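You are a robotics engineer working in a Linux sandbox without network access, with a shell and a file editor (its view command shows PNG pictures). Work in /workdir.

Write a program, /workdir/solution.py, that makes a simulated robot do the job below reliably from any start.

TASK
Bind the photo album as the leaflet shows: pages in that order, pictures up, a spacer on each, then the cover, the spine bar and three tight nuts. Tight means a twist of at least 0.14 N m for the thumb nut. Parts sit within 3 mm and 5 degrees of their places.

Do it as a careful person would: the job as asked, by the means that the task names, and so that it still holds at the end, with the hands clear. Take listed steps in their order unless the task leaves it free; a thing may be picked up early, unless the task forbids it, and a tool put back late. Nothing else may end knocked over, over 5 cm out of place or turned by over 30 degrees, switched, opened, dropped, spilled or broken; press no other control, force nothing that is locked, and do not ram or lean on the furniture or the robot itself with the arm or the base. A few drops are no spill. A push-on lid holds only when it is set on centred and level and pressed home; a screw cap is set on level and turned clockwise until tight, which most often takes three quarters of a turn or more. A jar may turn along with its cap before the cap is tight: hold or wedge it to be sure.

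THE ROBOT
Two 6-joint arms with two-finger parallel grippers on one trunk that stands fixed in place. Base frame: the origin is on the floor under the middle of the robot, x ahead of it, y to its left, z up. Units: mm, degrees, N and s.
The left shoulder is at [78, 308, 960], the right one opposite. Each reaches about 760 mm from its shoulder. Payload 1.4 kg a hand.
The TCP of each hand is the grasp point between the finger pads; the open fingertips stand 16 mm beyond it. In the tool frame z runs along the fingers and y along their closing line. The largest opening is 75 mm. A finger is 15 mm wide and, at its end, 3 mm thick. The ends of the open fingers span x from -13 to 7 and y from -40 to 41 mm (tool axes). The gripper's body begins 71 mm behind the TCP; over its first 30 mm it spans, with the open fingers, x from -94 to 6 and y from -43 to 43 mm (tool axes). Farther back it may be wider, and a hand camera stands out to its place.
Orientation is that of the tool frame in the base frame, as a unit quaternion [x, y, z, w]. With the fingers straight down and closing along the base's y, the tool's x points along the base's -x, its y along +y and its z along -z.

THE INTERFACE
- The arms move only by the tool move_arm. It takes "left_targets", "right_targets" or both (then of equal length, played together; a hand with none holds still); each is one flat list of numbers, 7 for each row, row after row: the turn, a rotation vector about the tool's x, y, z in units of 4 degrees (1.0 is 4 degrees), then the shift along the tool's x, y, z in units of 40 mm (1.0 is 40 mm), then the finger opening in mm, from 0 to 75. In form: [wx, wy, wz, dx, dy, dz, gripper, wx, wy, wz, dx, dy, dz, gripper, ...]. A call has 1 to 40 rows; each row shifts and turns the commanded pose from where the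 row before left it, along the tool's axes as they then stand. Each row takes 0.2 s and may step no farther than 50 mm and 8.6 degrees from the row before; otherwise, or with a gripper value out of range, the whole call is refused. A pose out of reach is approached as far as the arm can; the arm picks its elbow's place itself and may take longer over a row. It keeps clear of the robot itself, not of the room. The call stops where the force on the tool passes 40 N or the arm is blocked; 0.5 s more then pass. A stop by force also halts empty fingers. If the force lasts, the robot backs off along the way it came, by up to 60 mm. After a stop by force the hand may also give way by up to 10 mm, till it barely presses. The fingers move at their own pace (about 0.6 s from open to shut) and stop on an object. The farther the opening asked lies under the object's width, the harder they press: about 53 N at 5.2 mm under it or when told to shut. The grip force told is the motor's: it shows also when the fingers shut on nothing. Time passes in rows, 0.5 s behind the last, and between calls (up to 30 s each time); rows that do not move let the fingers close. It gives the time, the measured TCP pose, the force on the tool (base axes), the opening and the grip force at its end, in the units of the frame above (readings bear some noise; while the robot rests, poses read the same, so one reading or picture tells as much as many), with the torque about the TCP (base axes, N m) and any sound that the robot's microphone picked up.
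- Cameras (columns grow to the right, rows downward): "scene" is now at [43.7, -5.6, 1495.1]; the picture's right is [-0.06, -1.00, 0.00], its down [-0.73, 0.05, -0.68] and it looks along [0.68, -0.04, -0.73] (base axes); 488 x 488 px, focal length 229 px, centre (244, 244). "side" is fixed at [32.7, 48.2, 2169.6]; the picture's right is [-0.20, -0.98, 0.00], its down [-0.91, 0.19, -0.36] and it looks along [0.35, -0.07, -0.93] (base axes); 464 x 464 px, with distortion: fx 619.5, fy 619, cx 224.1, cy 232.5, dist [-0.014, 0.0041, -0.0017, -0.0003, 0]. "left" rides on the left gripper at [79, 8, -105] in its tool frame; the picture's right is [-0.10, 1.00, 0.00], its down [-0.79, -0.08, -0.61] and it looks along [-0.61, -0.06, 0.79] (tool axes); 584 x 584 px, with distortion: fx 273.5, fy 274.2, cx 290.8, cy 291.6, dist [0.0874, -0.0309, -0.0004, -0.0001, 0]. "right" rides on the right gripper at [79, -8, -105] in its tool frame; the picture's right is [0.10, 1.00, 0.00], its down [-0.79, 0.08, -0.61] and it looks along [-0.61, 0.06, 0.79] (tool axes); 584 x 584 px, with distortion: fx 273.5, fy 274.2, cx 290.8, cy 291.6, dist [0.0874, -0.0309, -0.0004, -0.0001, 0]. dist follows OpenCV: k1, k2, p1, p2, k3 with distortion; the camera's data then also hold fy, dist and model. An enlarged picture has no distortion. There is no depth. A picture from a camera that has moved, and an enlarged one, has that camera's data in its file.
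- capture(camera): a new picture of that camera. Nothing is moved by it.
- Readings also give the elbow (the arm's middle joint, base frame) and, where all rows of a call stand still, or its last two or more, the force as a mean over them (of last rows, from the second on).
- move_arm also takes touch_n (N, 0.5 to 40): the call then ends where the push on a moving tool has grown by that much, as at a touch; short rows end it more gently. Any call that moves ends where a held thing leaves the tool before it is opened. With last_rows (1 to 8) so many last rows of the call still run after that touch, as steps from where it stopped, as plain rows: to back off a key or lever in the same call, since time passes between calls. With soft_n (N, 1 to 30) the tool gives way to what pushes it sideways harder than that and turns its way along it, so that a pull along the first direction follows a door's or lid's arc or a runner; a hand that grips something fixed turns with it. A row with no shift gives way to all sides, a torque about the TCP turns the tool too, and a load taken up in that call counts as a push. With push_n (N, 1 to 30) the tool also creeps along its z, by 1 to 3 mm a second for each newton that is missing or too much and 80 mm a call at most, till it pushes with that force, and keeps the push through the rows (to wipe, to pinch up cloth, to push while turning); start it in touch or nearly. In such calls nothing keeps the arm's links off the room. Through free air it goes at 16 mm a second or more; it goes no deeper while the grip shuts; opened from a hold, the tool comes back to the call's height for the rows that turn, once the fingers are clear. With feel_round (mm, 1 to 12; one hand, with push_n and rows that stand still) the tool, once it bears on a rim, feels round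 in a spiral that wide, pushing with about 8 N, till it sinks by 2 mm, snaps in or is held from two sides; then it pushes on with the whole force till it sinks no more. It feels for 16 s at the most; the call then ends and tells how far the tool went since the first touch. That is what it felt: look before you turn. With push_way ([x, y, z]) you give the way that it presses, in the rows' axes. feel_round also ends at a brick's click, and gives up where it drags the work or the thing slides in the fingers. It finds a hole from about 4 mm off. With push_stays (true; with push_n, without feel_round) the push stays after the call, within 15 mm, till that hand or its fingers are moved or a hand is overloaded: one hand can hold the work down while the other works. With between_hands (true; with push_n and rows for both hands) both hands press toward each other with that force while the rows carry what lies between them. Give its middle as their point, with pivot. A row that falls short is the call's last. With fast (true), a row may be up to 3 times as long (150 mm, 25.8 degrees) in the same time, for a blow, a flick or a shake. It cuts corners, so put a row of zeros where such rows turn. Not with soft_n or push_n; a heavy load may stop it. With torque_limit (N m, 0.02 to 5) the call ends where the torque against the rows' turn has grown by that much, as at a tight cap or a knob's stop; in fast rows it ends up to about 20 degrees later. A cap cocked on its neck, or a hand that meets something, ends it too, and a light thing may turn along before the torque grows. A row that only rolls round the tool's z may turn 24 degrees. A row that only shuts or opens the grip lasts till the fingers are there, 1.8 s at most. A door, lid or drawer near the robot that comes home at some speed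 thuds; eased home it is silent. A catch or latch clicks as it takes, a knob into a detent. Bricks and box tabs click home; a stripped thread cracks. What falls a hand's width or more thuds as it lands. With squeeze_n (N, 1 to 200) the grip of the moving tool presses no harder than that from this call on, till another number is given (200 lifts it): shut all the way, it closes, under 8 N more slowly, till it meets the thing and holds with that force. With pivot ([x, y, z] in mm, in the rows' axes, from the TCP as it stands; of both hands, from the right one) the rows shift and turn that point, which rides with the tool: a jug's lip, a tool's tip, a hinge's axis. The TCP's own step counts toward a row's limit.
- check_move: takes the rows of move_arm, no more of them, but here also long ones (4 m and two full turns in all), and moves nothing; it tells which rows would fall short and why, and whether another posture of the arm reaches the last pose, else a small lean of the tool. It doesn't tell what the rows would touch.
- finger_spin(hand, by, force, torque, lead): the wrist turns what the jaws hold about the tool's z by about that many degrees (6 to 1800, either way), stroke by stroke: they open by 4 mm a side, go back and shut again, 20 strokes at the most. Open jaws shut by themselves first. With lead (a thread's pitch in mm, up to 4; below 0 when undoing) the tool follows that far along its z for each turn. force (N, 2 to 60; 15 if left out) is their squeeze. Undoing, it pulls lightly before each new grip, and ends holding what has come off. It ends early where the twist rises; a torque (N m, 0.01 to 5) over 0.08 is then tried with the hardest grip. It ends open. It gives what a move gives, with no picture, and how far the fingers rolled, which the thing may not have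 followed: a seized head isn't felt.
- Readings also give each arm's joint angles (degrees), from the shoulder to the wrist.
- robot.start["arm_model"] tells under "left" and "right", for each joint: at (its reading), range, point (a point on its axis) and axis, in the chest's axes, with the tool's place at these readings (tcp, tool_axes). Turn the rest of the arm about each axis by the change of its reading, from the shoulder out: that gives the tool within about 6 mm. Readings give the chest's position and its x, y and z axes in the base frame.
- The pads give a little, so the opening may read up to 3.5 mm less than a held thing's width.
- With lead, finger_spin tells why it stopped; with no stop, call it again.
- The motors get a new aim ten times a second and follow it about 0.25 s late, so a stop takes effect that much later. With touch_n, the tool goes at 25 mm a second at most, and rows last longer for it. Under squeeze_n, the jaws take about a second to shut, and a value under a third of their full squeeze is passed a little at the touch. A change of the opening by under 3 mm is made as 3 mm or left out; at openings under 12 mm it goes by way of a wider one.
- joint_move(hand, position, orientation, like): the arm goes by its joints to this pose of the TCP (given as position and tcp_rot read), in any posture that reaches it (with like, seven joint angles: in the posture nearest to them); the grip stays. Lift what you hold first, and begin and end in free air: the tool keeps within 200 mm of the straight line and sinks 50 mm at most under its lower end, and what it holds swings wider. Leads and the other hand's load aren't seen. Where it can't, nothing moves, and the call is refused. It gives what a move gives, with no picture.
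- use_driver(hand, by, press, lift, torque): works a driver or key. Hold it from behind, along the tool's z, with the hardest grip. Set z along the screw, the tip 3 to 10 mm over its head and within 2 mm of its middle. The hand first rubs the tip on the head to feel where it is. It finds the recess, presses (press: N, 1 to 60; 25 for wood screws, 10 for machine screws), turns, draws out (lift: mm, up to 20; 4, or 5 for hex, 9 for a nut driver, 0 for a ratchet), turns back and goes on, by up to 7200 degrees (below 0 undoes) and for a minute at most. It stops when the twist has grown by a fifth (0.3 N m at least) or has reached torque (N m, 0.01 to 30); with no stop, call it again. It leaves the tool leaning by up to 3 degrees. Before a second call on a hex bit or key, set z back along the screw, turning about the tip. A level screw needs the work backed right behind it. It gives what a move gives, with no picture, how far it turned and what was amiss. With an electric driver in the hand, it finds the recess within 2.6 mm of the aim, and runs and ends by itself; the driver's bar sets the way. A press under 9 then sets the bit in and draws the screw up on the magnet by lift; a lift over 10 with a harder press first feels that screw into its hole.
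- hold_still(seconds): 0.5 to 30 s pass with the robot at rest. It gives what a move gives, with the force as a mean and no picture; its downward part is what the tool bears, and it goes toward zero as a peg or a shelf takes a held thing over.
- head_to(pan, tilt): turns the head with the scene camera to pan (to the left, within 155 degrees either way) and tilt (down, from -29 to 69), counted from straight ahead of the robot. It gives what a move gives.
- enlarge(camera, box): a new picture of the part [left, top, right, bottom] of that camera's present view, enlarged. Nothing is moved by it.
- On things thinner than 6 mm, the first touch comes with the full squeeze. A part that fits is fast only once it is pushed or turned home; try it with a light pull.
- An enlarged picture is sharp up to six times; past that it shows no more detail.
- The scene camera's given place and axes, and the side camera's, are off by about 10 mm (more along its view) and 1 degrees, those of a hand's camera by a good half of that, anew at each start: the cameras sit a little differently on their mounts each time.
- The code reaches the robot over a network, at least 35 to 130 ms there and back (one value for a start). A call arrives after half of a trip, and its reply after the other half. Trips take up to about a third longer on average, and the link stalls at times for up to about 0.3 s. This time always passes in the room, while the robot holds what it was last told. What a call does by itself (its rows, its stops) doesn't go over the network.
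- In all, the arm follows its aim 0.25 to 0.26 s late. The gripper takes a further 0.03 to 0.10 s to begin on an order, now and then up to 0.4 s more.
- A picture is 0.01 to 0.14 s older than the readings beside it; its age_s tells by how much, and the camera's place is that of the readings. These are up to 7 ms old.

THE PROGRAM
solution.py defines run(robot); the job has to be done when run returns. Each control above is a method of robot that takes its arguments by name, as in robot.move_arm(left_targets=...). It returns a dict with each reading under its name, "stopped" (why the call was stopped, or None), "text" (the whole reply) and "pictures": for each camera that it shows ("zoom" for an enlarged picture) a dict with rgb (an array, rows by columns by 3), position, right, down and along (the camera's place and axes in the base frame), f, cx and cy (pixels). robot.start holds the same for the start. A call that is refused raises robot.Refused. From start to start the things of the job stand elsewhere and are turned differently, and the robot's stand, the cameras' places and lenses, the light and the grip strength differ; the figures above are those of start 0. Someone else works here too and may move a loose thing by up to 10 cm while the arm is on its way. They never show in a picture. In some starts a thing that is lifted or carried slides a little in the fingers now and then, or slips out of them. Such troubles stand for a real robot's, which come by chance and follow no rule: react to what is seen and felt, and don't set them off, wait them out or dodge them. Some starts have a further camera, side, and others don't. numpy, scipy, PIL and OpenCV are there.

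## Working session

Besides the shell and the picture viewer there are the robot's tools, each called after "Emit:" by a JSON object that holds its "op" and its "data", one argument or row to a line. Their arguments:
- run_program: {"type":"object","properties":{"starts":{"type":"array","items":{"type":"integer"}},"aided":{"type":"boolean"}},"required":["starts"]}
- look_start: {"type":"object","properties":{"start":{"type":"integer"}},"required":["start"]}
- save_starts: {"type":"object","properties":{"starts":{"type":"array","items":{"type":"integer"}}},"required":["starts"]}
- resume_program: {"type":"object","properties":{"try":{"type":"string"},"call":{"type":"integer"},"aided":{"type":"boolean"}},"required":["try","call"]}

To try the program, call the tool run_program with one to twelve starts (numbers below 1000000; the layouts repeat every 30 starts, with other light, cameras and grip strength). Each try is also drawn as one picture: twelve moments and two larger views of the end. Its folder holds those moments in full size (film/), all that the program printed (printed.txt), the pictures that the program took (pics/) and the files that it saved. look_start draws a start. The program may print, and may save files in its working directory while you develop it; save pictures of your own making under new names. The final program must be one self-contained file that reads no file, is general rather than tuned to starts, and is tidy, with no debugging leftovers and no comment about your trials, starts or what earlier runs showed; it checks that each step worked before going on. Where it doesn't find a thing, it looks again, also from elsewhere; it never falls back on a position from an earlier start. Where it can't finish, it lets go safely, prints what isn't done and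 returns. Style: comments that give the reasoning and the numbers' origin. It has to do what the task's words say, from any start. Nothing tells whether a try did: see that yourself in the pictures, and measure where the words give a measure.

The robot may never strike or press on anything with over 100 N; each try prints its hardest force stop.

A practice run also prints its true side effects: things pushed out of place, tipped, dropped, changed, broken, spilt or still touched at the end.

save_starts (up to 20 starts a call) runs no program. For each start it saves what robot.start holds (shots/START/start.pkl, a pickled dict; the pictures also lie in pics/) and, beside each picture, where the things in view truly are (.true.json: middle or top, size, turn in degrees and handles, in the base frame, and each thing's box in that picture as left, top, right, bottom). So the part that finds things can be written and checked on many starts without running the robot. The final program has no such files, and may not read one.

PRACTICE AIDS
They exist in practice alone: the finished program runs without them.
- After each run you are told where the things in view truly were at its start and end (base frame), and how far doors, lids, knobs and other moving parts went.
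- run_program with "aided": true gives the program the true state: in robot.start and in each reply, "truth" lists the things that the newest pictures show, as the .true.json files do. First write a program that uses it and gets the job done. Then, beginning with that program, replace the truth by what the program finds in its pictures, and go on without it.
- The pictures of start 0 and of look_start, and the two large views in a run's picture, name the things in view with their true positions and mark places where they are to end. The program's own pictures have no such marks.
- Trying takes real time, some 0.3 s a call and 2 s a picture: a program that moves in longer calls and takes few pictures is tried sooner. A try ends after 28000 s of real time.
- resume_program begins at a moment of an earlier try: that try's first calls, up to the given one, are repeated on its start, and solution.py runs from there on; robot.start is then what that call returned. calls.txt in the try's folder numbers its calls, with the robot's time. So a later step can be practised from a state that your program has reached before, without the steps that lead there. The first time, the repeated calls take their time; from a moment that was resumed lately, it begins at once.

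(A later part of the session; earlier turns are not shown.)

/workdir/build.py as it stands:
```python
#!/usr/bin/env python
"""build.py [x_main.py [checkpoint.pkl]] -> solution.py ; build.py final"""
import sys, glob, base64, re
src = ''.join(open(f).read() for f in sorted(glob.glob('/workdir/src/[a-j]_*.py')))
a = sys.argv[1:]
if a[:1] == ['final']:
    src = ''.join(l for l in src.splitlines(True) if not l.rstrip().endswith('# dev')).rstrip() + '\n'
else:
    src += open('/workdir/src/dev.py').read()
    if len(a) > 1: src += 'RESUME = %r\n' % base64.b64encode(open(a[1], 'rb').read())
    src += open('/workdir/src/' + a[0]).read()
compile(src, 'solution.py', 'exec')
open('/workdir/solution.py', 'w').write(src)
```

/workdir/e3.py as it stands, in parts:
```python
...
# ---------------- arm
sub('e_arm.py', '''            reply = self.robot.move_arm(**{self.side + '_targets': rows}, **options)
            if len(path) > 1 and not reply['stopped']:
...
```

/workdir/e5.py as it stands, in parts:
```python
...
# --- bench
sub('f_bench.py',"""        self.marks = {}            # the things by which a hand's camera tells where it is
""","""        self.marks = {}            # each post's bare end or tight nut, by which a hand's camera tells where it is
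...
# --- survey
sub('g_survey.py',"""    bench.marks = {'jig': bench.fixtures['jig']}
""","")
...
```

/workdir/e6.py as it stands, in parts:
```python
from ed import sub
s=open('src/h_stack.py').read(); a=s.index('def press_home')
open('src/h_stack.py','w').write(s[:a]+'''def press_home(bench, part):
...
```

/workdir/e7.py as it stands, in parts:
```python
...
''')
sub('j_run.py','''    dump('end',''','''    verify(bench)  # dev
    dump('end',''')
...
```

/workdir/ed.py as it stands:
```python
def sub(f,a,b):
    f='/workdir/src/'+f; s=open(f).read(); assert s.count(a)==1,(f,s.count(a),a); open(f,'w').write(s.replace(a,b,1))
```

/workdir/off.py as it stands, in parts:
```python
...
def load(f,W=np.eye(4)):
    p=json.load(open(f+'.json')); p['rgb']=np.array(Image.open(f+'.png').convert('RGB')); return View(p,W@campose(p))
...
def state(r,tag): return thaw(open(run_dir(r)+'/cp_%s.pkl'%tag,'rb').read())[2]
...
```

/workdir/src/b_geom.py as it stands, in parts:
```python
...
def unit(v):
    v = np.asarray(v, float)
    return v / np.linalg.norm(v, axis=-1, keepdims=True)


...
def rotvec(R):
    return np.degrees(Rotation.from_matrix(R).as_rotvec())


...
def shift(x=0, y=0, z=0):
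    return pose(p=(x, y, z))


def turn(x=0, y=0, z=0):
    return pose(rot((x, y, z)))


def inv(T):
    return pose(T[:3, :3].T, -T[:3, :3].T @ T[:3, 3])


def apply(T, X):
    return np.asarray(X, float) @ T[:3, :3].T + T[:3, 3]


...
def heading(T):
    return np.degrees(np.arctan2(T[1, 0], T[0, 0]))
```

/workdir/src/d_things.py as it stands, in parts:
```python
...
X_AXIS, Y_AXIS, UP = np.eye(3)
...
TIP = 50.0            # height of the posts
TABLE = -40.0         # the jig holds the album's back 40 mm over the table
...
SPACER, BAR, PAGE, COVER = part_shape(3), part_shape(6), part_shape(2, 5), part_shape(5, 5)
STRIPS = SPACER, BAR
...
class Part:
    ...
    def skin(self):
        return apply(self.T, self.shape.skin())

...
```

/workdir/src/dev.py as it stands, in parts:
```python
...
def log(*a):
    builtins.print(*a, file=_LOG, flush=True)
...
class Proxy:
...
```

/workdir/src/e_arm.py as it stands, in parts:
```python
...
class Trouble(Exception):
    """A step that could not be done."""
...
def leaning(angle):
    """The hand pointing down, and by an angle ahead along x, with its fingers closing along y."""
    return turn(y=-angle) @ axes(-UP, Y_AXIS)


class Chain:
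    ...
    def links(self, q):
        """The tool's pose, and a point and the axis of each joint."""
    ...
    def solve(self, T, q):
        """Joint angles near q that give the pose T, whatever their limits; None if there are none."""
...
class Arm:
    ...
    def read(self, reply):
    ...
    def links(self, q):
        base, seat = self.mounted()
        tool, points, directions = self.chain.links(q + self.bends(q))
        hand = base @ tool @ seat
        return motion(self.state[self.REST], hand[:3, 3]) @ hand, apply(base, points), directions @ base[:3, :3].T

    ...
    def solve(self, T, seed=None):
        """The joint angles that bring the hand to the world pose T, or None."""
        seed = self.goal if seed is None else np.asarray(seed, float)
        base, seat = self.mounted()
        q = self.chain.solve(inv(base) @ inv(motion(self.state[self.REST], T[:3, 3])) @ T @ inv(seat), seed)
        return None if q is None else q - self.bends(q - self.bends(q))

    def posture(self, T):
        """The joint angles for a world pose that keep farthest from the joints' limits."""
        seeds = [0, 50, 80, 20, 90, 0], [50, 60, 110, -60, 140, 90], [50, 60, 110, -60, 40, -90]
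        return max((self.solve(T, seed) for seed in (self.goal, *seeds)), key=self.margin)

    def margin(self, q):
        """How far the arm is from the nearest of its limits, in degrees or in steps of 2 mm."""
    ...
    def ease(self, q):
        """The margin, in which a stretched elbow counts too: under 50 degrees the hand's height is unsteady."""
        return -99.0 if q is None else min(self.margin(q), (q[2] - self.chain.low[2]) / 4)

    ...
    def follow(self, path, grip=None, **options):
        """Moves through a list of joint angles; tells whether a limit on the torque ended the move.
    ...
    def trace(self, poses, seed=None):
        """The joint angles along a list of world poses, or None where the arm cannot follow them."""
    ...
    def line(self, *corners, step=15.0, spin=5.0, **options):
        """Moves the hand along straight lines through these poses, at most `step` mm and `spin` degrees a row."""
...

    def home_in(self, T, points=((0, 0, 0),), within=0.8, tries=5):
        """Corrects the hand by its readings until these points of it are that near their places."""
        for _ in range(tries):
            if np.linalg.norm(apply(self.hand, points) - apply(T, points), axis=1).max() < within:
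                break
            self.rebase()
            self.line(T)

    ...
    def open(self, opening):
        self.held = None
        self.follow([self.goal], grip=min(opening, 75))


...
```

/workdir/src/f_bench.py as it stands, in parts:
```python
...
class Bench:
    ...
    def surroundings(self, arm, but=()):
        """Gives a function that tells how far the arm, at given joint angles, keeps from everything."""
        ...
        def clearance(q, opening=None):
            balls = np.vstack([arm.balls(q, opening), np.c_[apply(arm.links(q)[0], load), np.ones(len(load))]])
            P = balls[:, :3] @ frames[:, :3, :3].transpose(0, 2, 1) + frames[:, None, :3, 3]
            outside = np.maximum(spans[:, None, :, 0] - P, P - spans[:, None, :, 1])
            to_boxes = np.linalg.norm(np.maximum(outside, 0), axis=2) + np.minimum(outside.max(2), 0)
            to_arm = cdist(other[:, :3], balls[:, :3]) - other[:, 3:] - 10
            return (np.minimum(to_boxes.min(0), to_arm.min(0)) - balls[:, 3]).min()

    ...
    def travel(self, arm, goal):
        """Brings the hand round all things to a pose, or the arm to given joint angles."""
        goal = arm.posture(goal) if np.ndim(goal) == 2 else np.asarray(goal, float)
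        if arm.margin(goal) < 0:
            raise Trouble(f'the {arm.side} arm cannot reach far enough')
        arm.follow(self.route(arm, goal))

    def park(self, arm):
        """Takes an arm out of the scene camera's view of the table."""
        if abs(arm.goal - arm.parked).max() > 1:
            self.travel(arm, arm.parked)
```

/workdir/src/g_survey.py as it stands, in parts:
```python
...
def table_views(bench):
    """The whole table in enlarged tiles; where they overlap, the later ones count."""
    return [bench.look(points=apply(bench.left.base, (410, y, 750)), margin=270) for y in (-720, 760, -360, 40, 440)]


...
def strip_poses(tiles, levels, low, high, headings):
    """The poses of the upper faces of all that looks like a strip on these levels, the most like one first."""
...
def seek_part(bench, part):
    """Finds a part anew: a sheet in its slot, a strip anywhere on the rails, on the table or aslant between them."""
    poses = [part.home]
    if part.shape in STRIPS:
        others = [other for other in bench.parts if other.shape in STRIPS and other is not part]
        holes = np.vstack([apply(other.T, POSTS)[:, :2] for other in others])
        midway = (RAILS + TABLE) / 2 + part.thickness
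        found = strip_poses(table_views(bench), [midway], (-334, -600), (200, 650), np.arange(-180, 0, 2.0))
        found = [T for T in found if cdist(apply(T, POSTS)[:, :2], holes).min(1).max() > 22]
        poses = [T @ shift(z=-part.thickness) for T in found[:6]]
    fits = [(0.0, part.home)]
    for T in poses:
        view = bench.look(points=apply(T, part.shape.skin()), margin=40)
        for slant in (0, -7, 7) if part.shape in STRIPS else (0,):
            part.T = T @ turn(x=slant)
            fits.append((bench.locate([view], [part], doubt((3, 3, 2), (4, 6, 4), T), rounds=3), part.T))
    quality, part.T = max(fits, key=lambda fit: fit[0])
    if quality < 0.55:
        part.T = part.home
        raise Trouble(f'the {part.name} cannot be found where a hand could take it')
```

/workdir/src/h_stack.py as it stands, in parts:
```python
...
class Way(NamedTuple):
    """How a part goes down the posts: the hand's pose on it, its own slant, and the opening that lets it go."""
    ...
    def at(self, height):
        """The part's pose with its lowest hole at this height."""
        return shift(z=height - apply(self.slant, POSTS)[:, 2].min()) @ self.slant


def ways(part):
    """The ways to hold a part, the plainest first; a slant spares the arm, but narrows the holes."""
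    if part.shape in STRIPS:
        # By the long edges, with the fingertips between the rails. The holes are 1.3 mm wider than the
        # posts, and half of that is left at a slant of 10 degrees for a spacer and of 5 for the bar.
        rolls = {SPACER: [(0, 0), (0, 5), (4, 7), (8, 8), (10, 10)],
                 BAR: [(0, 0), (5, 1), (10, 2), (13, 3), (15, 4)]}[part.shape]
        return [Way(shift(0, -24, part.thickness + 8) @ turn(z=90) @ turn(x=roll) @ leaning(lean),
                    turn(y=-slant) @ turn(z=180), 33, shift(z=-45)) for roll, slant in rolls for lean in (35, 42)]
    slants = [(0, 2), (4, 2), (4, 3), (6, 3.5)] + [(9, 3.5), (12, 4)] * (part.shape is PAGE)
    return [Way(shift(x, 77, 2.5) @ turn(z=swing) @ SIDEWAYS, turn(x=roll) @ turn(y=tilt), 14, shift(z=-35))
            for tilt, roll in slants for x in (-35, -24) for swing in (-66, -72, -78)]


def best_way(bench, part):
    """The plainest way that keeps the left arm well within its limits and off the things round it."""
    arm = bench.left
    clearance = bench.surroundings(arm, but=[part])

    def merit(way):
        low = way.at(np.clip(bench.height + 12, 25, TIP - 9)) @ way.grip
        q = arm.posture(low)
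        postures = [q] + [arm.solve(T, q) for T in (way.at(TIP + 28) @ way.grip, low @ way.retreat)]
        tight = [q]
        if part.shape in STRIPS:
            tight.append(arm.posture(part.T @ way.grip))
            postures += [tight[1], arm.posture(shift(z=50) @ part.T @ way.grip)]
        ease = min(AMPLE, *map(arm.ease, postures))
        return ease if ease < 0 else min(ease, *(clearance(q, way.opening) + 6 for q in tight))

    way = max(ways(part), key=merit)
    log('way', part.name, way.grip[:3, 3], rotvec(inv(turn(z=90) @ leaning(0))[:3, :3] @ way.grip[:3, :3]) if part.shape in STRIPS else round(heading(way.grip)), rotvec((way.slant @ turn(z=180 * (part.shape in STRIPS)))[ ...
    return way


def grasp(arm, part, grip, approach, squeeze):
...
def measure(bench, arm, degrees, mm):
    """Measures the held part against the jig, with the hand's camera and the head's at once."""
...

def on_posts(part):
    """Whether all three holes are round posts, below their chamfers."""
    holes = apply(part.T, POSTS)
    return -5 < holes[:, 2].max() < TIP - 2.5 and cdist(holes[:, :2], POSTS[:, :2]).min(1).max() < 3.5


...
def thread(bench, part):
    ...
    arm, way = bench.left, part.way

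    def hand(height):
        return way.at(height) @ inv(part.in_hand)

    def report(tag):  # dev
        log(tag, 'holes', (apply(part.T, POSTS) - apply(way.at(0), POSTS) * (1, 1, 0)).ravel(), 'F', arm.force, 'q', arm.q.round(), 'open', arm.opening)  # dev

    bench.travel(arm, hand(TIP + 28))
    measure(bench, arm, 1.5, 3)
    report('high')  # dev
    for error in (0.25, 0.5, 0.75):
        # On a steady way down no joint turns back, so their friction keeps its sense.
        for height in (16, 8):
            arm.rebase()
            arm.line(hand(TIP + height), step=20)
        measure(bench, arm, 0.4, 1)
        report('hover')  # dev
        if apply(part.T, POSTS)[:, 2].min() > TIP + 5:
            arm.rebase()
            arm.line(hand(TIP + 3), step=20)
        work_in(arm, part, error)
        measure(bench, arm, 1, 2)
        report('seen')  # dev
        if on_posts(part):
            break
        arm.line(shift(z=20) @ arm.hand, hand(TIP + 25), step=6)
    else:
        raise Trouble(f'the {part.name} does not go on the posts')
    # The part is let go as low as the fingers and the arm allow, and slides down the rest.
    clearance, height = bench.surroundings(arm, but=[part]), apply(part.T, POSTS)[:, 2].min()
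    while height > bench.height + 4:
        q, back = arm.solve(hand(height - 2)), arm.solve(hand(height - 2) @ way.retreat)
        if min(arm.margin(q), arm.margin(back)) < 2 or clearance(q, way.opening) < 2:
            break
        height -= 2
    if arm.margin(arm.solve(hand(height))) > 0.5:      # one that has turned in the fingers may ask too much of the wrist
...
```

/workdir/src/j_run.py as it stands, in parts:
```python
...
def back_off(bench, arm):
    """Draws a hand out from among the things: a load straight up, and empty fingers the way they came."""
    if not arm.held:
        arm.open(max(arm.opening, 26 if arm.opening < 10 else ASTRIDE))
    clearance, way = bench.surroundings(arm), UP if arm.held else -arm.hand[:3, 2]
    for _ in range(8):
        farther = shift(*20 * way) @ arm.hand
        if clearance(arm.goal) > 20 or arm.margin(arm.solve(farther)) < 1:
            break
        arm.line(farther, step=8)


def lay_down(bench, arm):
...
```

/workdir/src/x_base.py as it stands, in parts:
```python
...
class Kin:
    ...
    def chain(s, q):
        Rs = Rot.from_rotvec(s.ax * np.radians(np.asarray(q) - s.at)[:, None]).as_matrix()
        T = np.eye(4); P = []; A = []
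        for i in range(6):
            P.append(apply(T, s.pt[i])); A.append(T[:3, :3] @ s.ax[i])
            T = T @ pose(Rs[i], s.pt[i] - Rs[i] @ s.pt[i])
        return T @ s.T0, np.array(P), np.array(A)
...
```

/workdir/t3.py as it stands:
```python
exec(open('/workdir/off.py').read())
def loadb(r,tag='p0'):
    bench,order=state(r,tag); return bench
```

```bash
cd /workdir; cat t27.py; for s in 200 202 206; do ./lg 045_start$s | awk '/=== PART/{p=($4=="spacer"||$4=="spine")} p&&/^way/{print} p&&/^lifted/{c=0} p&&/locate sp/{c++; if(c==1||c==5&&0)print} p&&/^(high)/{print}' | grep -v "locate sp.*\[[0-9. ]* [0-9. ]*\] \[" | cut -c1-200; done
```

```text
exec(open('/workdir/t3.py').read())
for run in ('045_start206','045_start200','045_start202'):
    bench,order=state(run,'p11'); arm=bench.left; part=order[11]; way=best_way(bench,part)
    print('low',arm.chain.low,'high',arm.chain.high)
    for h in (TIP+28,TIP+8,TIP-9):
        T=way.at(h)@way.grip; q=arm.posture(T)
        tool,points,_=arm.chain.links(q)
        places=np.vstack([points[3],apply(tool,[(-44,0,-167),(86,0,-114),(-94,0,-75)])])
        room=np.linalg.norm(np.maximum(places[:,::2]-PLATE_EDGE,0),axis=1)-(63,48,36,42)
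        print(h,q,'margin %.1f ease %.1f'%(arm.margin(q),arm.ease(q)),'room',room)
    for name,D in (('roll+',turn(y=3)),('roll-',turn(y=-3)),('pitch+',turn(x=3)),('pitch-',turn(x=-3)),('yaw+',turn(z=3)),('yaw-',turn(z=-3)),('up',shift(z=3)),('along',shift(y=5))):
        q=arm.posture(way.at(TIP)@D@way.grip); print('   ',name,None if q is None else q.round(),'%.1f'%arm.margin(q))
way spacer [  0. -24.  11.] [ -9.55 -41.89   3.67] [  0. -10.  -0.] 6.5
  locate spacer [0.83] [ 0.01  0.18 -0.04 -0.26  0.31 -0.66] [0.19 0.09 0.05 0.17 0.22 0.2 ] #61
  locate spacer [0.69] [-0.28  0.01  0.96  2.29  0.08 -0.22] [0.13 0.96 0.15 0.2  0.58 0.21] #64
high holes [ 0.65  1.18 78.09  1.77  1.19 78.2   2.9   1.2  78.32] F [-1.3 -0.4  1.6] q [ 26.  61.  47.  38.  62. -62.] open 21.4
way spacer [  0. -24.  11.] [ -9.55 -41.89   3.67] [  0. -10.  -0.] 6.6
  locate spacer [0.68] [ 0.02 -0.17 -0.36  2.72 -1.02  0.11] [0.12 0.97 0.11 0.21 0.55 0.2 ] #90
high holes [ 2.83  2.27 79.34  2.6   2.27 79.22  2.38  2.27 79.1 ] F [-4.5  2.5 -0.5] q [ 26.  61.  46.  38.  62. -62.] open 21.2
way spacer [  0. -24.  11.] [ -9.55 -41.89   3.67] [  0. -10.  -0.] 5.6
  locate spacer [0.69] [-0.06 -0.41 -0.51  0.53 -0.3  -0.35] [0.12 0.98 0.12 0.2  0.55 0.21] #116
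high holes [-0.33  2.1  77.83 -0.28  2.1  77.68 -0.24  2.1  77.53] F [-4.4  1.  -1.1] q [ 27.  60.  48.  37.  62. -62.] open 21.2
way spacer [  0. -24.  11.] [ -9.55 -41.89   3.67] [  0. -10.  -0.] 4.6
  locate spacer [0.68] [-0.29  0.11 -0.13  2.36 -0.78 -0.26] [0.12 0.96 0.11 0.19 0.56 0.2 ] #142
high holes [ 2.03  1.88 75.28  1.94  1.88 75.44  1.85  1.88 75.61] F [-4.2  1.7  0.1] q [ 27.  60.  48.  37.  62. -62.] open 21.2
way spacer [  0. -24.  11.] [ -9.55 -41.89   3.67] [  0. -10.  -0.] 4.6
  locate spacer [0.7] [-0.32 -0.35  0.71  1.41 -0.46 -0.31] [0.13 0.94 0.13 0.21 0.56 0.21] #168
high holes [ 1.58  2.29 77.61  2.23  2.29 77.99  2.88  2.3  78.37] F [-2.3  0.7 -0.8] q [ 26.  61.  46.  38.  61. -63.] open 21.2
way spacer [  0. -24.  11.] [ -9.55 -41.89   3.67] [  0. -10.  -0.] 4.6
  locate spacer [0.77] [-0.1  -0.   -0.71  2.8  -0.6   0.45] [0.12 0.95 0.1  0.19 0.54 0.19] #194
high holes [ 2.32  1.78 76.86  1.63  1.78 77.08  0.94  1.79 77.31] F [-3.2  1.2 -0.4] q [ 26.  61.  47.  37.  61. -62.] open 21.4
way spine bar [  0. -24.  14.] [-14.32 -41.76   5.5 ] [ 0. -4. -0.] 4.9
  locate spine bar [0.82] [ 1.   -0.5  -0.44  2.17 -0.47  0.76] [0.11 0.95 0.1  0.21 0.47 0.18] #220
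high holes [-4.88  6.07 65.97 -4.95  6.12 63.65 -5.02  6.16 61.33] F [-4.9  1.8 -0.5] q [ 26.  63.  43.  42.  61. -62.] open 22.3
way spacer [  0. -24.  11.] [ -9.55 -41.89   3.67] [  0. -10.  -0.] 7.3
  locate spacer [0.7] [-0.29 -0.27  1.26  4.22 -0.14  0.56] [0.12 0.99 0.12 0.2  0.67 0.2 ] #68
high holes [ 2.84 -1.42 79.02  4.29 -1.39 79.54  5.73 -1.37 80.06] F [-4.1  2.5  0.2] q [ 27.  58.  53.  31.  62. -62.] open 21.2
way spacer [  0. -24.  11.] [ -9.55 -41.89   3.67] [  0. -10.  -0.] 7.7
  locate spacer [0.66] [-0.02 -0.03 -0.97 -0.63 -0.22 -0.66] [0.13 1.01 0.14 0.17 0.74 0.26] #94
high holes [ 1.49 -1.81 77.61  0.51 -1.8  77.81 -0.46 -1.79 78.01] F [-3.8  1.8  0. ] q [ 27.  58.  53.  32.  61. -63.] open 21.2
way spacer [  0. -24.  11.] [ -7.64 -41.93   2.93] [ 0. -8. -0.] 5.7
  locate spacer [0.67] [-0.31  0.29  0.06 -0.29 -1.   -0.79] [0.13 1.01 0.13 0.23 0.62 0.24] #120
high holes [-0.99  0.81 77.7  -0.65  0.82 77.98 -0.32  0.82 78.26] F [-5.6  3.  -0.8] q [ 26.  61.  45.  40.  59. -61.] open 21.2
way spacer [  0. -24.  11.] [ -7.64 -41.93   2.93] [ 0. -8. -0.] 5.6
  locate spacer [0.65] [-0.16  0.04 -0.12  1.44 -0.15 -0.09] [0.13 1.02 0.14 0.21 0.69 0.24] #146
high holes [ 3.31 -1.58 77.54  3.22 -1.58 77.84  3.13 -1.58 78.13] F [-5.   2.6 -0.9] q [ 26.  63.  41.  42.  60. -61.] open 21.2
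way spacer [  0. -24.  11.] [ -7.64 -41.93   2.93] [ 0. -8. -0.] 5.6
  locate spacer [0.7] [-0.59 -0.22  0.42  1.97 -1.56 -0.49] [0.13 1.04 0.12 0.19 0.71 0.22] #172
high holes [ 2.13 -0.47 79.07  2.98 -0.45 80.03  3.84 -0.44 80.98] F [-3.3  2.3 -1.2] q [ 26.  61.  44.  40.  60. -61.] open 21.2
way spacer [  0. -24.  11.] [ -7.64 -41.93   2.93] [ 0. -8. -0.] 5.6
  locate spacer [0.7] [-0.2  -0.81  0.14  0.23 -0.12 -0.68] [0.13 1.09 0.12 0.2  0.68 0.23] #198
high holes [ 1.01 -2.34 77.47  1.5  -2.34 77.8   2.   -2.34 78.13] F [-4.4  1.9 -0.8] q [ 27.  63.  42.  41.  60. -61.] open 21.2
way spine bar [  0. -24.  14.] [-12.41 -41.82   4.76] [ 0. -3. -0.] 5.3
  locate spine bar [0.79] [-0.04 -0.64  0.16  1.39  0.18 -0.06] [0.13 0.95 0.13 0.16 0.56 0.2 ] #224
high holes [-3.5   2.5  65.71 -3.01  2.52 64.3  -2.51  2.54 62.89] F [-5.   2.1 -2.7] q [ 26.  65.  38.  46.  60. -61.] open 22.3
way spacer [  0. -24.  11.] [ -9.55 -41.89   3.67] [  0. -10.  -0.] 7.3
  locate spacer [0.75] [-0.08  0.24  0.1  -0.84  0.72 -0.04] [0.18 0.09 0.05 0.18 0.2  0.2 ] #65
  locate spacer [0.62] [-0.18 -0.18 -0.45  0.96 -1.   -0.17] [0.13 1.02 0.12 0.2  0.59 0.21] #68
high holes [-0.87 -2.87 77.03 -1.   -2.87 76.99 -1.13 -2.87 76.96] F [-5.6  1.5  0. ] q [ 26.  58.  53.  33.  59. -65.] open 21.4
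way spacer [  0. -24.  11.] [ -9.55 -41.89   3.67] [  0. -10.  -0.] 7.1
  locate spacer [0.62] [-0.25 -0.02 -0.73  2.59 -1.04  0.16] [0.13 1.04 0.12 0.21 0.6  0.21] #94
high holes [ 0.45 -3.8  79.58 -0.25 -3.8  79.92 -0.95 -3.79 80.25] F [-4.4  1.6 -0.5] q [ 26.  57.  54.  32.  60. -65.] open 21.4
way spacer [  0. -24.  11.] [ -9.55 -41.89   3.67] [  0. -10.  -0.] 5.6
  locate spacer [0.64] [-0.24  0.03 -0.57  0.55 -0.98 -0.57] [0.13 1.02 0.11 0.21 0.56 0.22] #120
high holes [-1.61 -2.19 81.38 -1.49 -2.19 81.73 -1.38 -2.19 82.08] F [-4.2  2.  -1.1] q [ 27.  56.  54.  32.  59. -64.] open 21.4
way spacer [  0. -24.  11.] [ -7.64 -41.93   2.93] [ 0. -8. -0.] 5.2
  locate spacer [0.63] [-0.2   0.17  0.03  0.   -0.92 -0.51] [0.13 1.02 0.12 0.22 0.58 0.21] #146
high holes [-1.77 -1.8  81.27 -1.37 -1.8  81.77 -0.97 -1.8  82.27] F [-4.3  2.5 -0.1] q [ 26.  61.  45.  41.  58. -63.] open 21.1
way spacer [  0. -24.  11.] [ -7.64 -41.93   2.93] [ 0. -8. -0.] 5.2
  locate spacer [0.64] [-0.33  0.19 -0.76  2.3  -1.2  -0.47] [0.13 0.96 0.11 0.23 0.52 0.21] #172
high holes [-0.62 -0.19 83.79 -1.43 -0.19 84.15 -2.24 -0.18 84.5 ] F [-4.5  1.5  0.8] q [ 26.  61.  42.  43.  57. -64.] open 21.4
way spacer [  0. -24.  11.] [ -7.64 -41.93   2.93] [ 0. -8. -0.] 5.2
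  locate spacer [0.68] [-0.48  0.22  0.64  2.1  -1.01 -0.01] [0.12 0.95 0.12 0.21 0.56 0.21] #198
high holes [-2.37 -0.43 76.96 -1.64 -0.43 77.62 -0.9  -0.42 78.28] F [-5.2  2.4 -0.5] q [ 26.  60.  46.  39.  58. -64.] open 21.4
```

```bash
cd /workdir; cat src/d_things.py; cat > t30.py <<'E'
exec(open('/workdir/t3.py').read())
for run in ('045_start206','045_start202'):
    bench,order=state(run,'p11'); arm=bench.left; part=order[11]
    print(part.T[:3,3],heading(part.T))
    part.way=best_way(bench,part)
    arm.held=part; part.in_hand=inv(part.way.grip); clearance=bench.surroundings(arm)
    grip=inv(part.in_hand); level_axis=unit(np.cross(UP,grip[:3,2]))
    for tilt,x,y,angle in itertools.product((0,25,45),(-240,-290,-190),range(-150,301,75),range(-180,180,30)):
        T=turn(z=angle)@turn(*tilt*level_axis)
        T=shift(x,y)@shift(*-apply(T,part.shape.skin()).mean(0)*(1,1,0))@T
        lowest=apply(T,np.vstack([part.shape.skin(),apply(grip,(4,0,16))]))[:,2].min()
        hand=shift(z=TABLE+4-lowest)@T@grip
        q=arm.posture(hand)
        if arm.margin(q)>3 and clearance(q)>0 and arm.trace([shift(z=40)@hand],q): break
    print('laid',tilt,x,y,angle); arm.held=None
    for a in (angle,angle+180):
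        part.T=shift(x,y,TABLE)@turn(z=a)
        way=best_way(bench,part)
        print('  thread ease',[round(arm.ease(arm.posture(way.at(h)@way.grip)),1) for h in (TIP+28,TIP,TIP-9)],'fetch',arm.ease(arm.posture(part.T@way.grip)))
E
python t30.py
```

```text
# ---------------------------------------------------------------- the things
# A part's frame has its origin under its middle hole, z up as in the finished album and x toward
# the spine. The jig's frame, at the foot of its middle post, is the world's. All sizes were
# measured in pictures taken from many sides.

X_AXIS, Y_AXIS, UP = np.eye(3)
POSTS = np.array([[0, -58.0, 0], [0, 0, 0], [0, 58.0, 0]])
TIP = 50.0            # height of the posts
TABLE = -40.0         # the jig holds the album's back 40 mm over the table
RAILS = -25.0         # top of the rails on which the strips lie
PAGE_TOPS = 108.0     # fore-edges of the pages that stand in their rack
SLOT_PITCH = 34.0


def jig_shape():
    """The wooden frame, the album's back in it, and the posts."""
    shape = Shape().box((-129, 20.5), (-94.5, 94.5), (-4.5, 0), edges=False)
    shape.box((-87, 20.5), (-94.5, 94.5), (TABLE, -1), edges=False)
    shape.line((20.6, -93, -0.35), (20.6, 93, -0.35), UP, X_AXIS)
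    shape.line((11.5, -84, -0.3), (11.5, 84, -0.3), UP)
    shape.line((-128.8, -70, -4.4), (-128.8, 70, -4.4), -X_AXIS)
    for s in (-1, 1):
        shape.box((-136.8, -87), sorted((s * 72.8, s * 94.5)), (TABLE, -1), edges=False)
        shape.line((-135, s * 94.65, -0.35), (19, s * 94.65, -0.35), UP, s * Y_AXIS)
        shape.line((-128, s * 85.5, -0.1), (10, s * 85.5, -0.1), UP)
        shape.line((-135, s * 94.8, -39), (19, s * 94.8, -39), s * Y_AXIS)
        shape.line((20, s * 94.6, -38), (20, s * 94.6, -2), s * Y_AXIS, X_AXIS)
        shape.line((-136.8, s * 94.3, -38), (-136.8, s * 94.3, -2), s * Y_AXIS, -X_AXIS)
        shape.line((-136.6, s * 72.8, -38), (-136.6, s * 72.8, -7), -s * Y_AXIS, -X_AXIS)
        shape.line((-136.8, s * 74, -39.2), (-136.8, s * 93, -39.2), -X_AXIS)
    for _, y, _ in POSTS:
        shape.rod(0, y, 0, TIP - 3, 2.75).box((-2, 2), (y - 2, y + 2), (0, TIP), edges=False)
    return shape


def part_shape(spine, leaf=0):
    """A strip with three holes, `spine` thick, with or without a leaf `leaf` thick on it."""
    shape = Shape().box((-129 if leaf else -11, 11), (-85, 85), (0, spine))
    if leaf > spine:
        shape.rows = shape.rows[(shape.rows[:, 0] > -11.5) | (shape.rows[:, 2] < spine)]
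        shape.box((-129, -11.5), (-85, 85), (0, leaf), edges=False)
        shape.line((-129, -85, leaf), (-129, 85, leaf), UP, -X_AXIS)
        for s in (-1, 1):
            shape.line((-129, s * 85, leaf), (-11.5, s * 85, leaf), UP, s * Y_AXIS)
    for _, y, _ in POSTS:
        shape.ring(0, y, spine, 3.4)
    return shape


def nut_shape():
    """A knurled head on a narrower collar."""
    shape = Shape().box((-7, 7), (-7, 7), (0, 14), edges=False).rod(0, 0, 4, 13, 9.8)
    shape.ring(0, 0, 13.85, 9.3, n=48).ring(0, 0, 13.85, 3.7, n=20).ring(0, 0, 3.9, 9.6, n=48, lower=True)
    return shape.ring(0, 0, 0, 6.6, n=32, lower=True)


def post_end_shape():
    """What shows of a post over the spine bar, with the rim of the bar's hole."""
    shape = Shape().box((-2, 2), (-2, 2), (0, 8), edges=False).rod(0, 0, 0.3, 7.5, 2.8)
    return shape.ring(0, 0, 9.2, 2.0).ring(0, 0, 0, 3.5, n=24)


def leaflet_shape():
    """A board with a grid of four by three panels; x runs to the reader's right and y up."""
    shape = Shape().box((-210, 210), (0, 300), (-4, 0))
    for x in np.linspace(-201.5, 201.5, 5):
        shape.line((x, 8, 0), (x, 270, 0), UP, step=4)
    for y in np.linspace(8, 270, 4):
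        shape.line((-201.5, y, 0), (201.5, y, 0), UP, step=4)
    return shape


def flat_pattern(*rectangles):
    shape = Shape()
    for (x0, x1), (y0, y1) in rectangles:
        corners = [(x0, y0, 0), (x1, y0, 0), (x1, y1, 0), (x0, y1, 0)]
        for a, b in zip(corners, corners[1:] + corners[:1]):
            shape.line(a, b, UP)
    return shape


JIG, LEAFLET, NUT, POST_END = jig_shape(), leaflet_shape(), nut_shape(), post_end_shape()
PROPPED = turn(y=30.6) @ axes(-X_AXIS, UP)      # the leaflet leans back
PANELS = np.array([(x, y, 0) for y in (183, 95.5, 8) for x in (-201.5, -100.75, 0, 100.75)])      # lower left corners
SPACER, BAR, PAGE, COVER = part_shape(3), part_shape(6), part_shape(2, 5), part_shape(5, 5)
STRIPS = SPACER, BAR
TABS = Shape().box((-143, -129), (-85, 85), (0, 30), edges=False)      # on the fore-edges of the stacked pages
# The page rack's frame lies on the level of the pages' tops; its dividers end 80 mm lower.
PAGE_RACK = Shape().box((-100, 100), (-125, 125), (-148, -80), edges=False)
STANDING = shift(0, -2.5, -129) @ axes(Y_AXIS, -X_AXIS)
STRIP_RACK = Shape().box((-48, 48), (-150, 150), (TABLE, RAILS - 9), edges=False)
# The table ends 650 mm either side of the jig; beyond it may stand a wall or other furniture.
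ROOM = Shape().box((-450, 450), (-900, 900), (TABLE - 40, TABLE), edges=False)
for span in ((-900, -660), (660, 900)):
    ROOM.box((-900, 450), span, (TABLE, 900), edges=False)
TRUNK = Shape().box((-200, 150), (-450, 450), (0, 845), edges=False).box((-60, 80), (-50, 50), (845, 1250), edges=False)


class Part:
    def __init__(self, name, shape, T):
        self.name, self.shape, self.T = name, shape, T
        self.home = T                                      # where it was found
        self.in_hand = self.colour = self.way = self.beneath = None
        self.turns = 0.0                                   # how far a nut has been screwed on

    @property
    def width(self):
        """Its size between the fingers."""
        return 19.6 if self.shape is NUT else 22.0 if self.shape in STRIPS else 5.0

    @property
    def thickness(self):
        return self.shape.boxes[0][2, 1]

    @property
    def thing(self):
        return self.shape, self.T

    @property
    def skin(self):
        return apply(self.T, self.shape.skin())

    @property
    def middle(self):
        return apply(self.T, self.shape.boxes[0].mean(1))


[-65.21 383.38 -25.4 ] -89.87482217642646
way spacer [  0. -24.  11.] [ -7.64 -41.93   2.93] [ 0. -8. -0.] 5.2
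laid 0 -240 -150 -180
way spacer [  0. -24.  11.] [ -7.64 -41.93   2.93] [ 0. -8. -0.] -1.2
  thread ease [np.float64(5.2), np.float64(6.5), np.float64(6.8)] fetch 17.24641438948815
way spacer [  0. -24.  11.] [  0. -35.   0.] [ 0.  0. -0.] -99.0
  thread ease [-99.0, -99.0, -99.0] fetch -99.0
[-64.64 383.04 -23.37] -89.83550525846617
way spacer [  0. -24.  11.] [ -7.64 -41.93   2.93] [ 0. -8. -0.] 5.6
laid 0 -240 -150 -180
way spacer [  0. -24.  11.] [ -7.64 -41.93   2.93] [ 0. -8. -0.] -1.2
  thread ease [np.float64(5.6), np.float64(6.8), np.float64(7.1)] fetch 17.14176053036399
way spacer [  0. -24.  11.] [  0. -35.   0.] [ 0.  0. -0.] -99.0
  thread ease [-99.0, -99.0, -99.0] fetch -99.0
```

```bash
cd /workdir; cat > t31.py <<'E'
exec(open('/workdir/t3.py').read())
for run in ('045_start206','045_start202'):
    bench,order=state(run,'p11'); arm=bench.left; part=order[11]
    room=bench.surroundings(arm,but=[part])
    def show(tag,y=-24,roll=8,lean=42,slant=8,tilt=0,up=0):
        w=Way(shift(0,y,part.thickness+8+up)@turn(z=90)@turn(x=roll)@leaning(lean),turn(x=tilt)@turn(y=-slant)@turn(z=180),33,shift(z=-45))
        qs=[arm.posture(w.at(h)@w.grip) for h in (TIP+28,TIP,TIP-9)]
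        f=arm.posture(part.T@w.grip)
        print('%-22s'%tag,[round(float(arm.ease(q)),1) for q in qs],'margin %.0f'%arm.margin(qs[0]),'room %.1f'%(room(qs[2],33) if qs[2] is not None else -99),'| fetch ease %.1f room %.1f'%(arm.ease(f),room(f,33) if f is not None else -99), 'lift %.1f'%arm.ease(arm.posture(shift(z=50)@part.T@w.grip)))
    show('base'); show('slant10',slant=10); show('slant12',slant=12); show('tilt+3',tilt=3); show('tilt-3',tilt=-3); show('y-45',y=-45); show('y-30',y=-30); show('lean48',lean=48); show('lean54',lean=54); show('up6',up=6)
    show('roll10 s10',roll=10,slant=10)
    for r in (4,0,-2): 
        show('roll%d s10'%r,roll=r,slant=10); show('roll%d s14'%r,roll=r,slant=14); show('roll%d s14 t-3'%r,roll=r,slant=14,tilt=-3); show('roll%d s10 y-45 up5'%r,roll=r,slant=10,y=-45,up=5); show('roll%d s10 y-45 up5 l50'%r,roll=r,slant=10,y=-45,up=5,lean=50)
E
python t31.py
```

```text
base                   [5.2, 6.5, 6.8] margin 21 room 1.6 | fetch ease 25.6 room 1.4 lift 25.2
slant10                [6.7, 7.8, 8.1] margin 27 room 1.0 | fetch ease 25.6 room 1.4 lift 25.2
slant12                [8.0, 9.0, 9.2] margin 32 room 0.5 | fetch ease 25.6 room 1.4 lift 25.2
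tilt+3                 [2.9, 4.8, 5.2] margin 12 room 5.6 | fetch ease 25.6 room 1.4 lift 25.2
tilt-3                 [6.5, 7.6, 7.9] margin 26 room 3.7 | fetch ease 25.6 room 1.4 lift 25.2
y-45                   [6.7, 7.8, 8.1] margin 27 room 1.6 | fetch ease 27.0 room 1.5 lift 26.6
y-30                   [5.7, 6.9, 7.2] margin 23 room 1.6 | fetch ease 26.0 room 1.4 lift 25.6
lean48                 [7.2, 8.1, 8.3] margin 29 room 2.2 | fetch ease 27.0 room 2.0 lift 26.7
lean54                 [8.6, 9.4, 9.5] margin 34 room 3.0 | fetch ease 28.3 room -0.3 lift 28.2
up6                    [5.0, 6.4, 6.7] margin 20 room 7.5 | fetch ease 25.6 room 7.4 lift 25.1
roll10 s10             [8.0, 8.9, 9.1] margin 32 room 0.6 | fetch ease 25.6 room 0.8 lift 25.2
roll4 s10              [3.4, 5.0, 5.4] margin 13 room 2.0 | fetch ease 25.5 room 2.6 lift 25.1
roll4 s14              [6.9, 7.9, 8.2] margin 27 room 0.9 | fetch ease 25.5 room 2.6 lift 25.1
roll4 s14 t-3          [8.0, 8.9, 9.2] margin 32 room 3.0 | fetch ease 25.5 room 2.6 lift 25.1
roll4 s10 y-45 up5     [5.2, 6.6, 6.9] margin 21 room 6.9 | fetch ease 26.9 room 7.6 lift 26.4
roll4 s10 y-45 up5 l50 [7.6, 8.6, 8.8] margin 31 room 7.8 | fetch ease 28.8 room 8.5 lift 28.4
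roll0 s10              [-99.0, -99.0, 0.5] margin -99 room 3.1 | fetch ease 25.4 room 3.8 lift 25.0
roll0 s14              [3.6, 5.2, 5.6] margin 14 room 1.9 | fetch ease 25.4 room 3.8 lift 25.0
roll0 s14 t-3          [5.3, 6.5, 6.8] margin 21 room 3.9 | fetch ease 25.4 room 3.8 lift 25.0
roll0 s10 y-45 up5     [-99.0, 3.0, 3.6] margin -99 room 8.0 | fetch ease 26.8 room 8.9 lift 26.3
roll0 s10 y-45 up5 l50 [4.9, 6.2, 6.5] margin 19 room 8.9 | fetch ease 28.7 room 9.8 lift 28.3
roll-2 s10             [-99.0, -99.0, -99.0] margin -99 room -99.0 | fetch ease 25.4 room 3.4 lift 24.9
roll-2 s14             [0.5, 3.3, 3.8] margin 2 room 2.4 | fetch ease 25.4 room 3.4 lift 24.9
roll-2 s14 t-3         [3.4, 5.0, 5.4] margin 13 room 4.5 | fetch ease 25.4 room 3.4 lift 24.9
roll-2 s10 y-45 up5    [-99.0, -99.0, 0.3] margin -99 room 8.6 | fetch ease 26.7 room 8.5 lift 26.2
roll-2 s10 y-45 up5 l50 [2.9, 4.7, 5.0] margin 12 room 9.5 | fetch ease 28.6 room 9.4 lift 28.3
base                   [5.6, 6.8, 7.1] margin 23 room 1.6 | fetch ease 25.5 room 3.8 lift 25.1
slant10                [7.1, 8.0, 8.3] margin 28 room 1.0 | fetch ease 25.5 room 3.8 lift 25.1
slant12                [8.3, 9.1, 9.4] margin 33 room 0.5 | fetch ease 25.5 room 3.8 lift 25.1
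tilt+3                 [3.7, 5.3, 5.6] margin 15 room 5.6 | fetch ease 25.5 room 3.8 lift 25.1
tilt-3                 [6.9, 7.9, 8.1] margin 28 room 3.7 | fetch ease 25.5 room 3.8 lift 25.1
y-45                   [7.1, 8.1, 8.4] margin 28 room 1.6 | fetch ease 26.9 room 3.8 lift 26.5
y-30                   [6.1, 7.2, 7.5] margin 24 room 1.6 | fetch ease 25.9 room 3.8 lift 25.5
lean48                 [7.5, 8.4, 8.6] margin 30 room 2.2 | fetch ease 26.9 room 4.4 lift 26.7
lean54                 [8.9, 9.6, 9.7] margin 36 room 3.0 | fetch ease 28.1 room 1.8 lift 28.1
up6                    [5.5, 6.7, 7.0] margin 22 room 7.5 | fetch ease 25.5 room 9.6 lift 25.0
roll10 s10             [8.2, 9.1, 9.3] margin 33 room 0.6 | fetch ease 25.6 room 3.2 lift 25.2
roll4 s10              [4.1, 5.5, 5.8] margin 16 room 2.0 | fetch ease 25.5 room 5.0 lift 25.0
roll4 s14              [7.2, 8.2, 8.4] margin 29 room 0.9 | fetch ease 25.5 room 5.0 lift 25.0
roll4 s14 t-3          [8.3, 9.1, 9.3] margin 33 room 3.0 | fetch ease 25.5 room 5.0 lift 25.0
roll4 s10 y-45 up5     [5.7, 7.0, 7.3] margin 23 room 6.9 | fetch ease 26.8 room 10.0 lift 26.3
roll4 s10 y-45 up5 l50 [8.0, 8.9, 9.1] margin 32 room 7.8 | fetch ease 28.7 room 10.0 lift 28.4
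roll0 s10              [-99.0, 1.1, 1.9] margin -99 room 3.1 | fetch ease 25.4 room 5.7 lift 24.9
roll0 s14              [4.3, 5.6, 6.0] margin 17 room 1.9 | fetch ease 25.4 room 5.7 lift 24.9
roll0 s14 t-3          [5.8, 6.9, 7.2] margin 23 room 3.9 | fetch ease 25.4 room 5.7 lift 24.9
roll0 s10 y-45 up5     [1.5, 3.8, 4.2] margin 6 room 8.0 | fetch ease 26.7 room 10.2 lift 26.2
roll0 s10 y-45 up5 l50 [5.5, 6.6, 6.9] margin 22 room 8.9 | fetch ease 28.6 room 10.2 lift 28.3
roll-2 s10             [-99.0, -99.0, -99.0] margin -99 room -99.0 | fetch ease 25.3 room 5.1 lift 24.9
roll-2 s14             [2.0, 4.0, 4.4] margin 8 room 2.4 | fetch ease 25.3 room 5.1 lift 24.9
roll-2 s14 t-3         [4.1, 5.5, 5.8] margin 16 room 4.5 | fetch ease 25.3 room 5.1 lift 24.9
roll-2 s10 y-45 up5    [-99.0, 1.0, 1.9] margin -99 room 8.6 | fetch ease 26.7 room 10.1 lift 26.2
roll-2 s10 y-45 up5 l50 [3.8, 5.2, 5.6] margin 15 room 9.5 | fetch ease 28.5 room 10.1 lift 28.2
```

```bash
cd /workdir; python - <<'E'
from ed import sub
sub('e_arm.py','''    def home_in(self''','''    def anchor(self):
        """With the hand in free air: mends the aim from which the rows count, if the arm rests a degree off its goal.

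        At a stop the robot takes the pose of that moment as its aim, in which the arm may be bent by degrees."""
        goal = self.goal
        if abs(goal - self.angles).max() > 1:
            log('ANCHOR', self.side, goal - self.angles)  # dev
            self.goal, self.trim = self.angles, np.zeros(6)
            self.aim = self.chain.links(self.goal + self.sense * self.SLACK)[0]
            self.follow([goal])
            log('  then', goal - self.angles)  # dev

    def home_in(self''')
sub('f_bench.py','''            self.travel(arm, arm.parked)
''','''            self.travel(arm, arm.parked)
            arm.anchor()
''')
sub('j_run.py','''        arm.line(farther, step=8)
''','''        arm.line(farther, step=8)
    arm.anchor()
''')
sub('h_stack.py','''def ways(part):''','''def askew(slant, tilt=0):
    """A strip over the posts, turned about its length and lowered at its left end."""
    return turn(x=-tilt) @ turn(y=-slant) @ turn(z=180)


def ways(part):''')
sub('h_stack.py','''                    turn(y=-slant) @ turn(z=180), 33, shift(z=-45)) for roll''','''                    askew(slant), 33, shift(z=-45)) for roll''')
sub('h_stack.py','''    way = max(ways(part), key=merit)
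''','''    way = max(ways(part), key=merit)
    if merit(way) < -3 and part.shape in STRIPS:      # both ends are alike; one that has fallen may lie the other way round
        part.T = part.T @ turn(z=180)
        way = max(ways(part), key=merit)
''')
sub('h_stack.py','''def on_posts(part):''','''def spare_arm(arm, part):
    """Slants a strip more steeply if it has turned in the fingers so that the arm would be stretched.

    Each degree spares the elbow about three; at the steepest, 0.4 mm of the holes' play is left."""
    def ease(way):
        return min(3.5, *(arm.ease(arm.solve(way.at(height) @ inv(part.in_hand))) for height in (TIP + 25, TIP - 9)))

    steeper = {SPACER: [(10, 0), (12, 2), (14, 3)], BAR: [(4, 0), (6, 2), (8, 3)]}.get(part.shape, [])
    old = part.way  # dev
    part.way = max([part.way, *(part.way._replace(slant=askew(*angles)) for angles in steeper)], key=ease)
    if part.way is not old: log('STEEPER', ease(old), ease(part.way), rotvec((part.way.slant @ turn(z=180))[:3, :3]))  # dev


def on_posts(part):''')
sub('h_stack.py','''        return way.at(height) @ inv(part.in_hand)
''','''        return part.way.at(height) @ inv(part.in_hand)
''')
sub('h_stack.py','''    bench.travel(arm, hand(TIP + 28))
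    measure(bench, arm, 1.5, 3)
''','''    spare_arm(arm, part)
    bench.travel(arm, hand(TIP + 28))
    measure(bench, arm, 1.5, 3)
    spare_arm(arm, part)
''')
sub('h_stack.py','''            break
        arm.line(shift(z=20) @ arm.hand, hand(TIP + 25), step=6)
''','''            break
        spare_arm(arm, part)
        arm.line(shift(z=20) @ arm.hand, hand(TIP + 25), step=6)
''')
sub('g_survey.py','''        found = strip_poses(table_views(bench), [midway], (-334, -600), (200, 650), np.arange(-180, 0, 2.0))
''','''        # A strip is carried from the heading -90 to -180, and is taken to have kept its ends where they were.
        found = strip_poses(table_views(bench), [midway], (-334, -600), (200, 650), np.arange(-225, -45, 2.0))
''')
E
grep -n "def search" -A32 src/c_vision.py; grep -n "def heading" -A4 src/b_geom.py; python - <<'E'
import pickle,numpy as np
d=pickle.load(open('/workdir/nuts_all.pkl','rb')); print(type(d)); 
for k in list(d)[:30]: print(k,np.round(d[k]).tolist() if not isinstance(d[k],dict) else d[k])
E
```

```text
247:def search(views, shape, z, low, high, headings, pitch=2.0):
248-    """Where a flat pattern of lines along x and y best fits the level z: (score, pose), best first."""
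249-    image, inside = redraw(views, level(z, low, high, pitch))
250-    image = cv2.GaussianBlur(image, (0, 0), 1.0)
251-    inside = cv2.erode(inside.astype(np.uint8), np.ones((7, 7), np.uint8))
252-    slopes = np.stack(np.gradient(image, axis=(0, 1)), -1) * inside[..., None, None]
253-    half = int(np.linalg.norm(shape.rows[:, :2], axis=1).max() / pitch) + 1
254-    scores = np.zeros((len(headings), *inside.shape), np.float32)
255-    for score, angle in zip(scores, headings):
256-        R = rot((0, 0, angle))[:2, :2].astype(np.float32)
257-        strength = np.linalg.norm(slopes @ R, axis=2)
258-        for k in (0, 1):
259-            edge = np.maximum(strength[..., k] - strength[..., 1 - k], 0)
260-            cells = np.rint(shape.rows[abs(shape.rows[:, 3 + k]) < 0.1, :2] @ R.T / pitch).astype(int) + half
261-            kernel = np.zeros((2 * half + 1,) * 2, np.float32)
262-            np.add.at(kernel, tuple(cells.T), 1 / len(shape.rows))
263-            score += cv2.filter2D(edge / (edge + 0.06), -1, kernel, borderType=cv2.BORDER_CONSTANT)
264-    best = scores.max(0)
265-    peaks = np.argwhere((best == ndimage.maximum_filter(best, 5)) & (best > 0.6 * best.max()))
266-    found = [(best[i, j], shift(low[0] + i * pitch, low[1] + j * pitch, z) @ turn(z=headings[scores[:, i, j].argmax()]))
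267-             for i, j in peaks]
268-    return sorted(found, key=lambda item: -item[0])
269-
270-
68:def heading(T):
69-    return np.degrees(np.arctan2(T[1, 0], T[0, 0]))
70-
71-
<class 'dict'>Traceback (most recent call last):
  File "<stdin>", line 3, in <module>
    return _wrapfunc(a, 'round', decimals=decimals, out=out)
    return _wrapit(obj, method, *args, **kwds)
    conv = _array_converter(obj)
ValueError: setting an array element with a sequence. The requested array has an inhomogeneous shape after 1 dimensions. The detected shape was (2,) + inhomogeneous part.
```

```bash
cd /workdir; python - <<'E'
from ed import sub
sub('h_stack.py','arm.ease(arm.solve(way.at(height) @ inv(part.in_hand)))','arm.ease(arm.posture(way.at(height) @ inv(part.in_hand)))')
E
cat > src/x12.py <<'E'
_survey, _stack, _thread, _spare, _clear = survey, stack, thread, spare_arm, clear_nuts
_FAIL = [0]
def survey(bench):
    o = _survey(bench)
    return [o[0], o[11], o[13], o[9], None or o[1]]
def clear_nuts(bench):
    for arm in bench.arms:
        bench.travel(arm, shift(-140, 40 * arm.sign, 190) @ turn(z=-30 * arm.sign) @ leaning(35))
        arm.aim = arm.aim @ turn(2, -2.5, 1) @ shift(5, 0, -8)
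        bench.park(arm)
    _clear(bench)
def stack(bench, part, again):
    if len(bench.stack) == 4: raise KeyError('enough')
    _stack(bench, part, again)
def spare_arm(arm, part):
    if part.shape in STRIPS and _FAIL[0] == 0:
        part.way = part.way._replace(slant=askew(*{SPACER: (14, 3), BAR: (8, 3)}[part.shape]))
    _spare(arm, part)
def thread(bench, part):
    if len(bench.stack) == 3 and _FAIL[0] < 2:
        _FAIL[0] += 1
        raise Trouble('test')
    _thread(bench, part)
_run = run
def run(robot):
    robot = Proxy(robot)
    try:
        _run(robot); log('DONE', 'call', _CALLS[0], 'real', round(time.time() - _T0))
    except KeyError:
        pass
    except Exception:
        log('CRASH', traceback.format_exc()); builtins.print('CRASH')
E
python build.py x12.py; python - <<'E'
import pickle,numpy as np
d=pickle.load(open('/workdir/nuts_all.pkl','rb'))
k=list(d)[0]; print(k,d[k])
E
```

```text
0 ((520, -40), [(-202, -11), (-125, -48), (-136, 52)])
```

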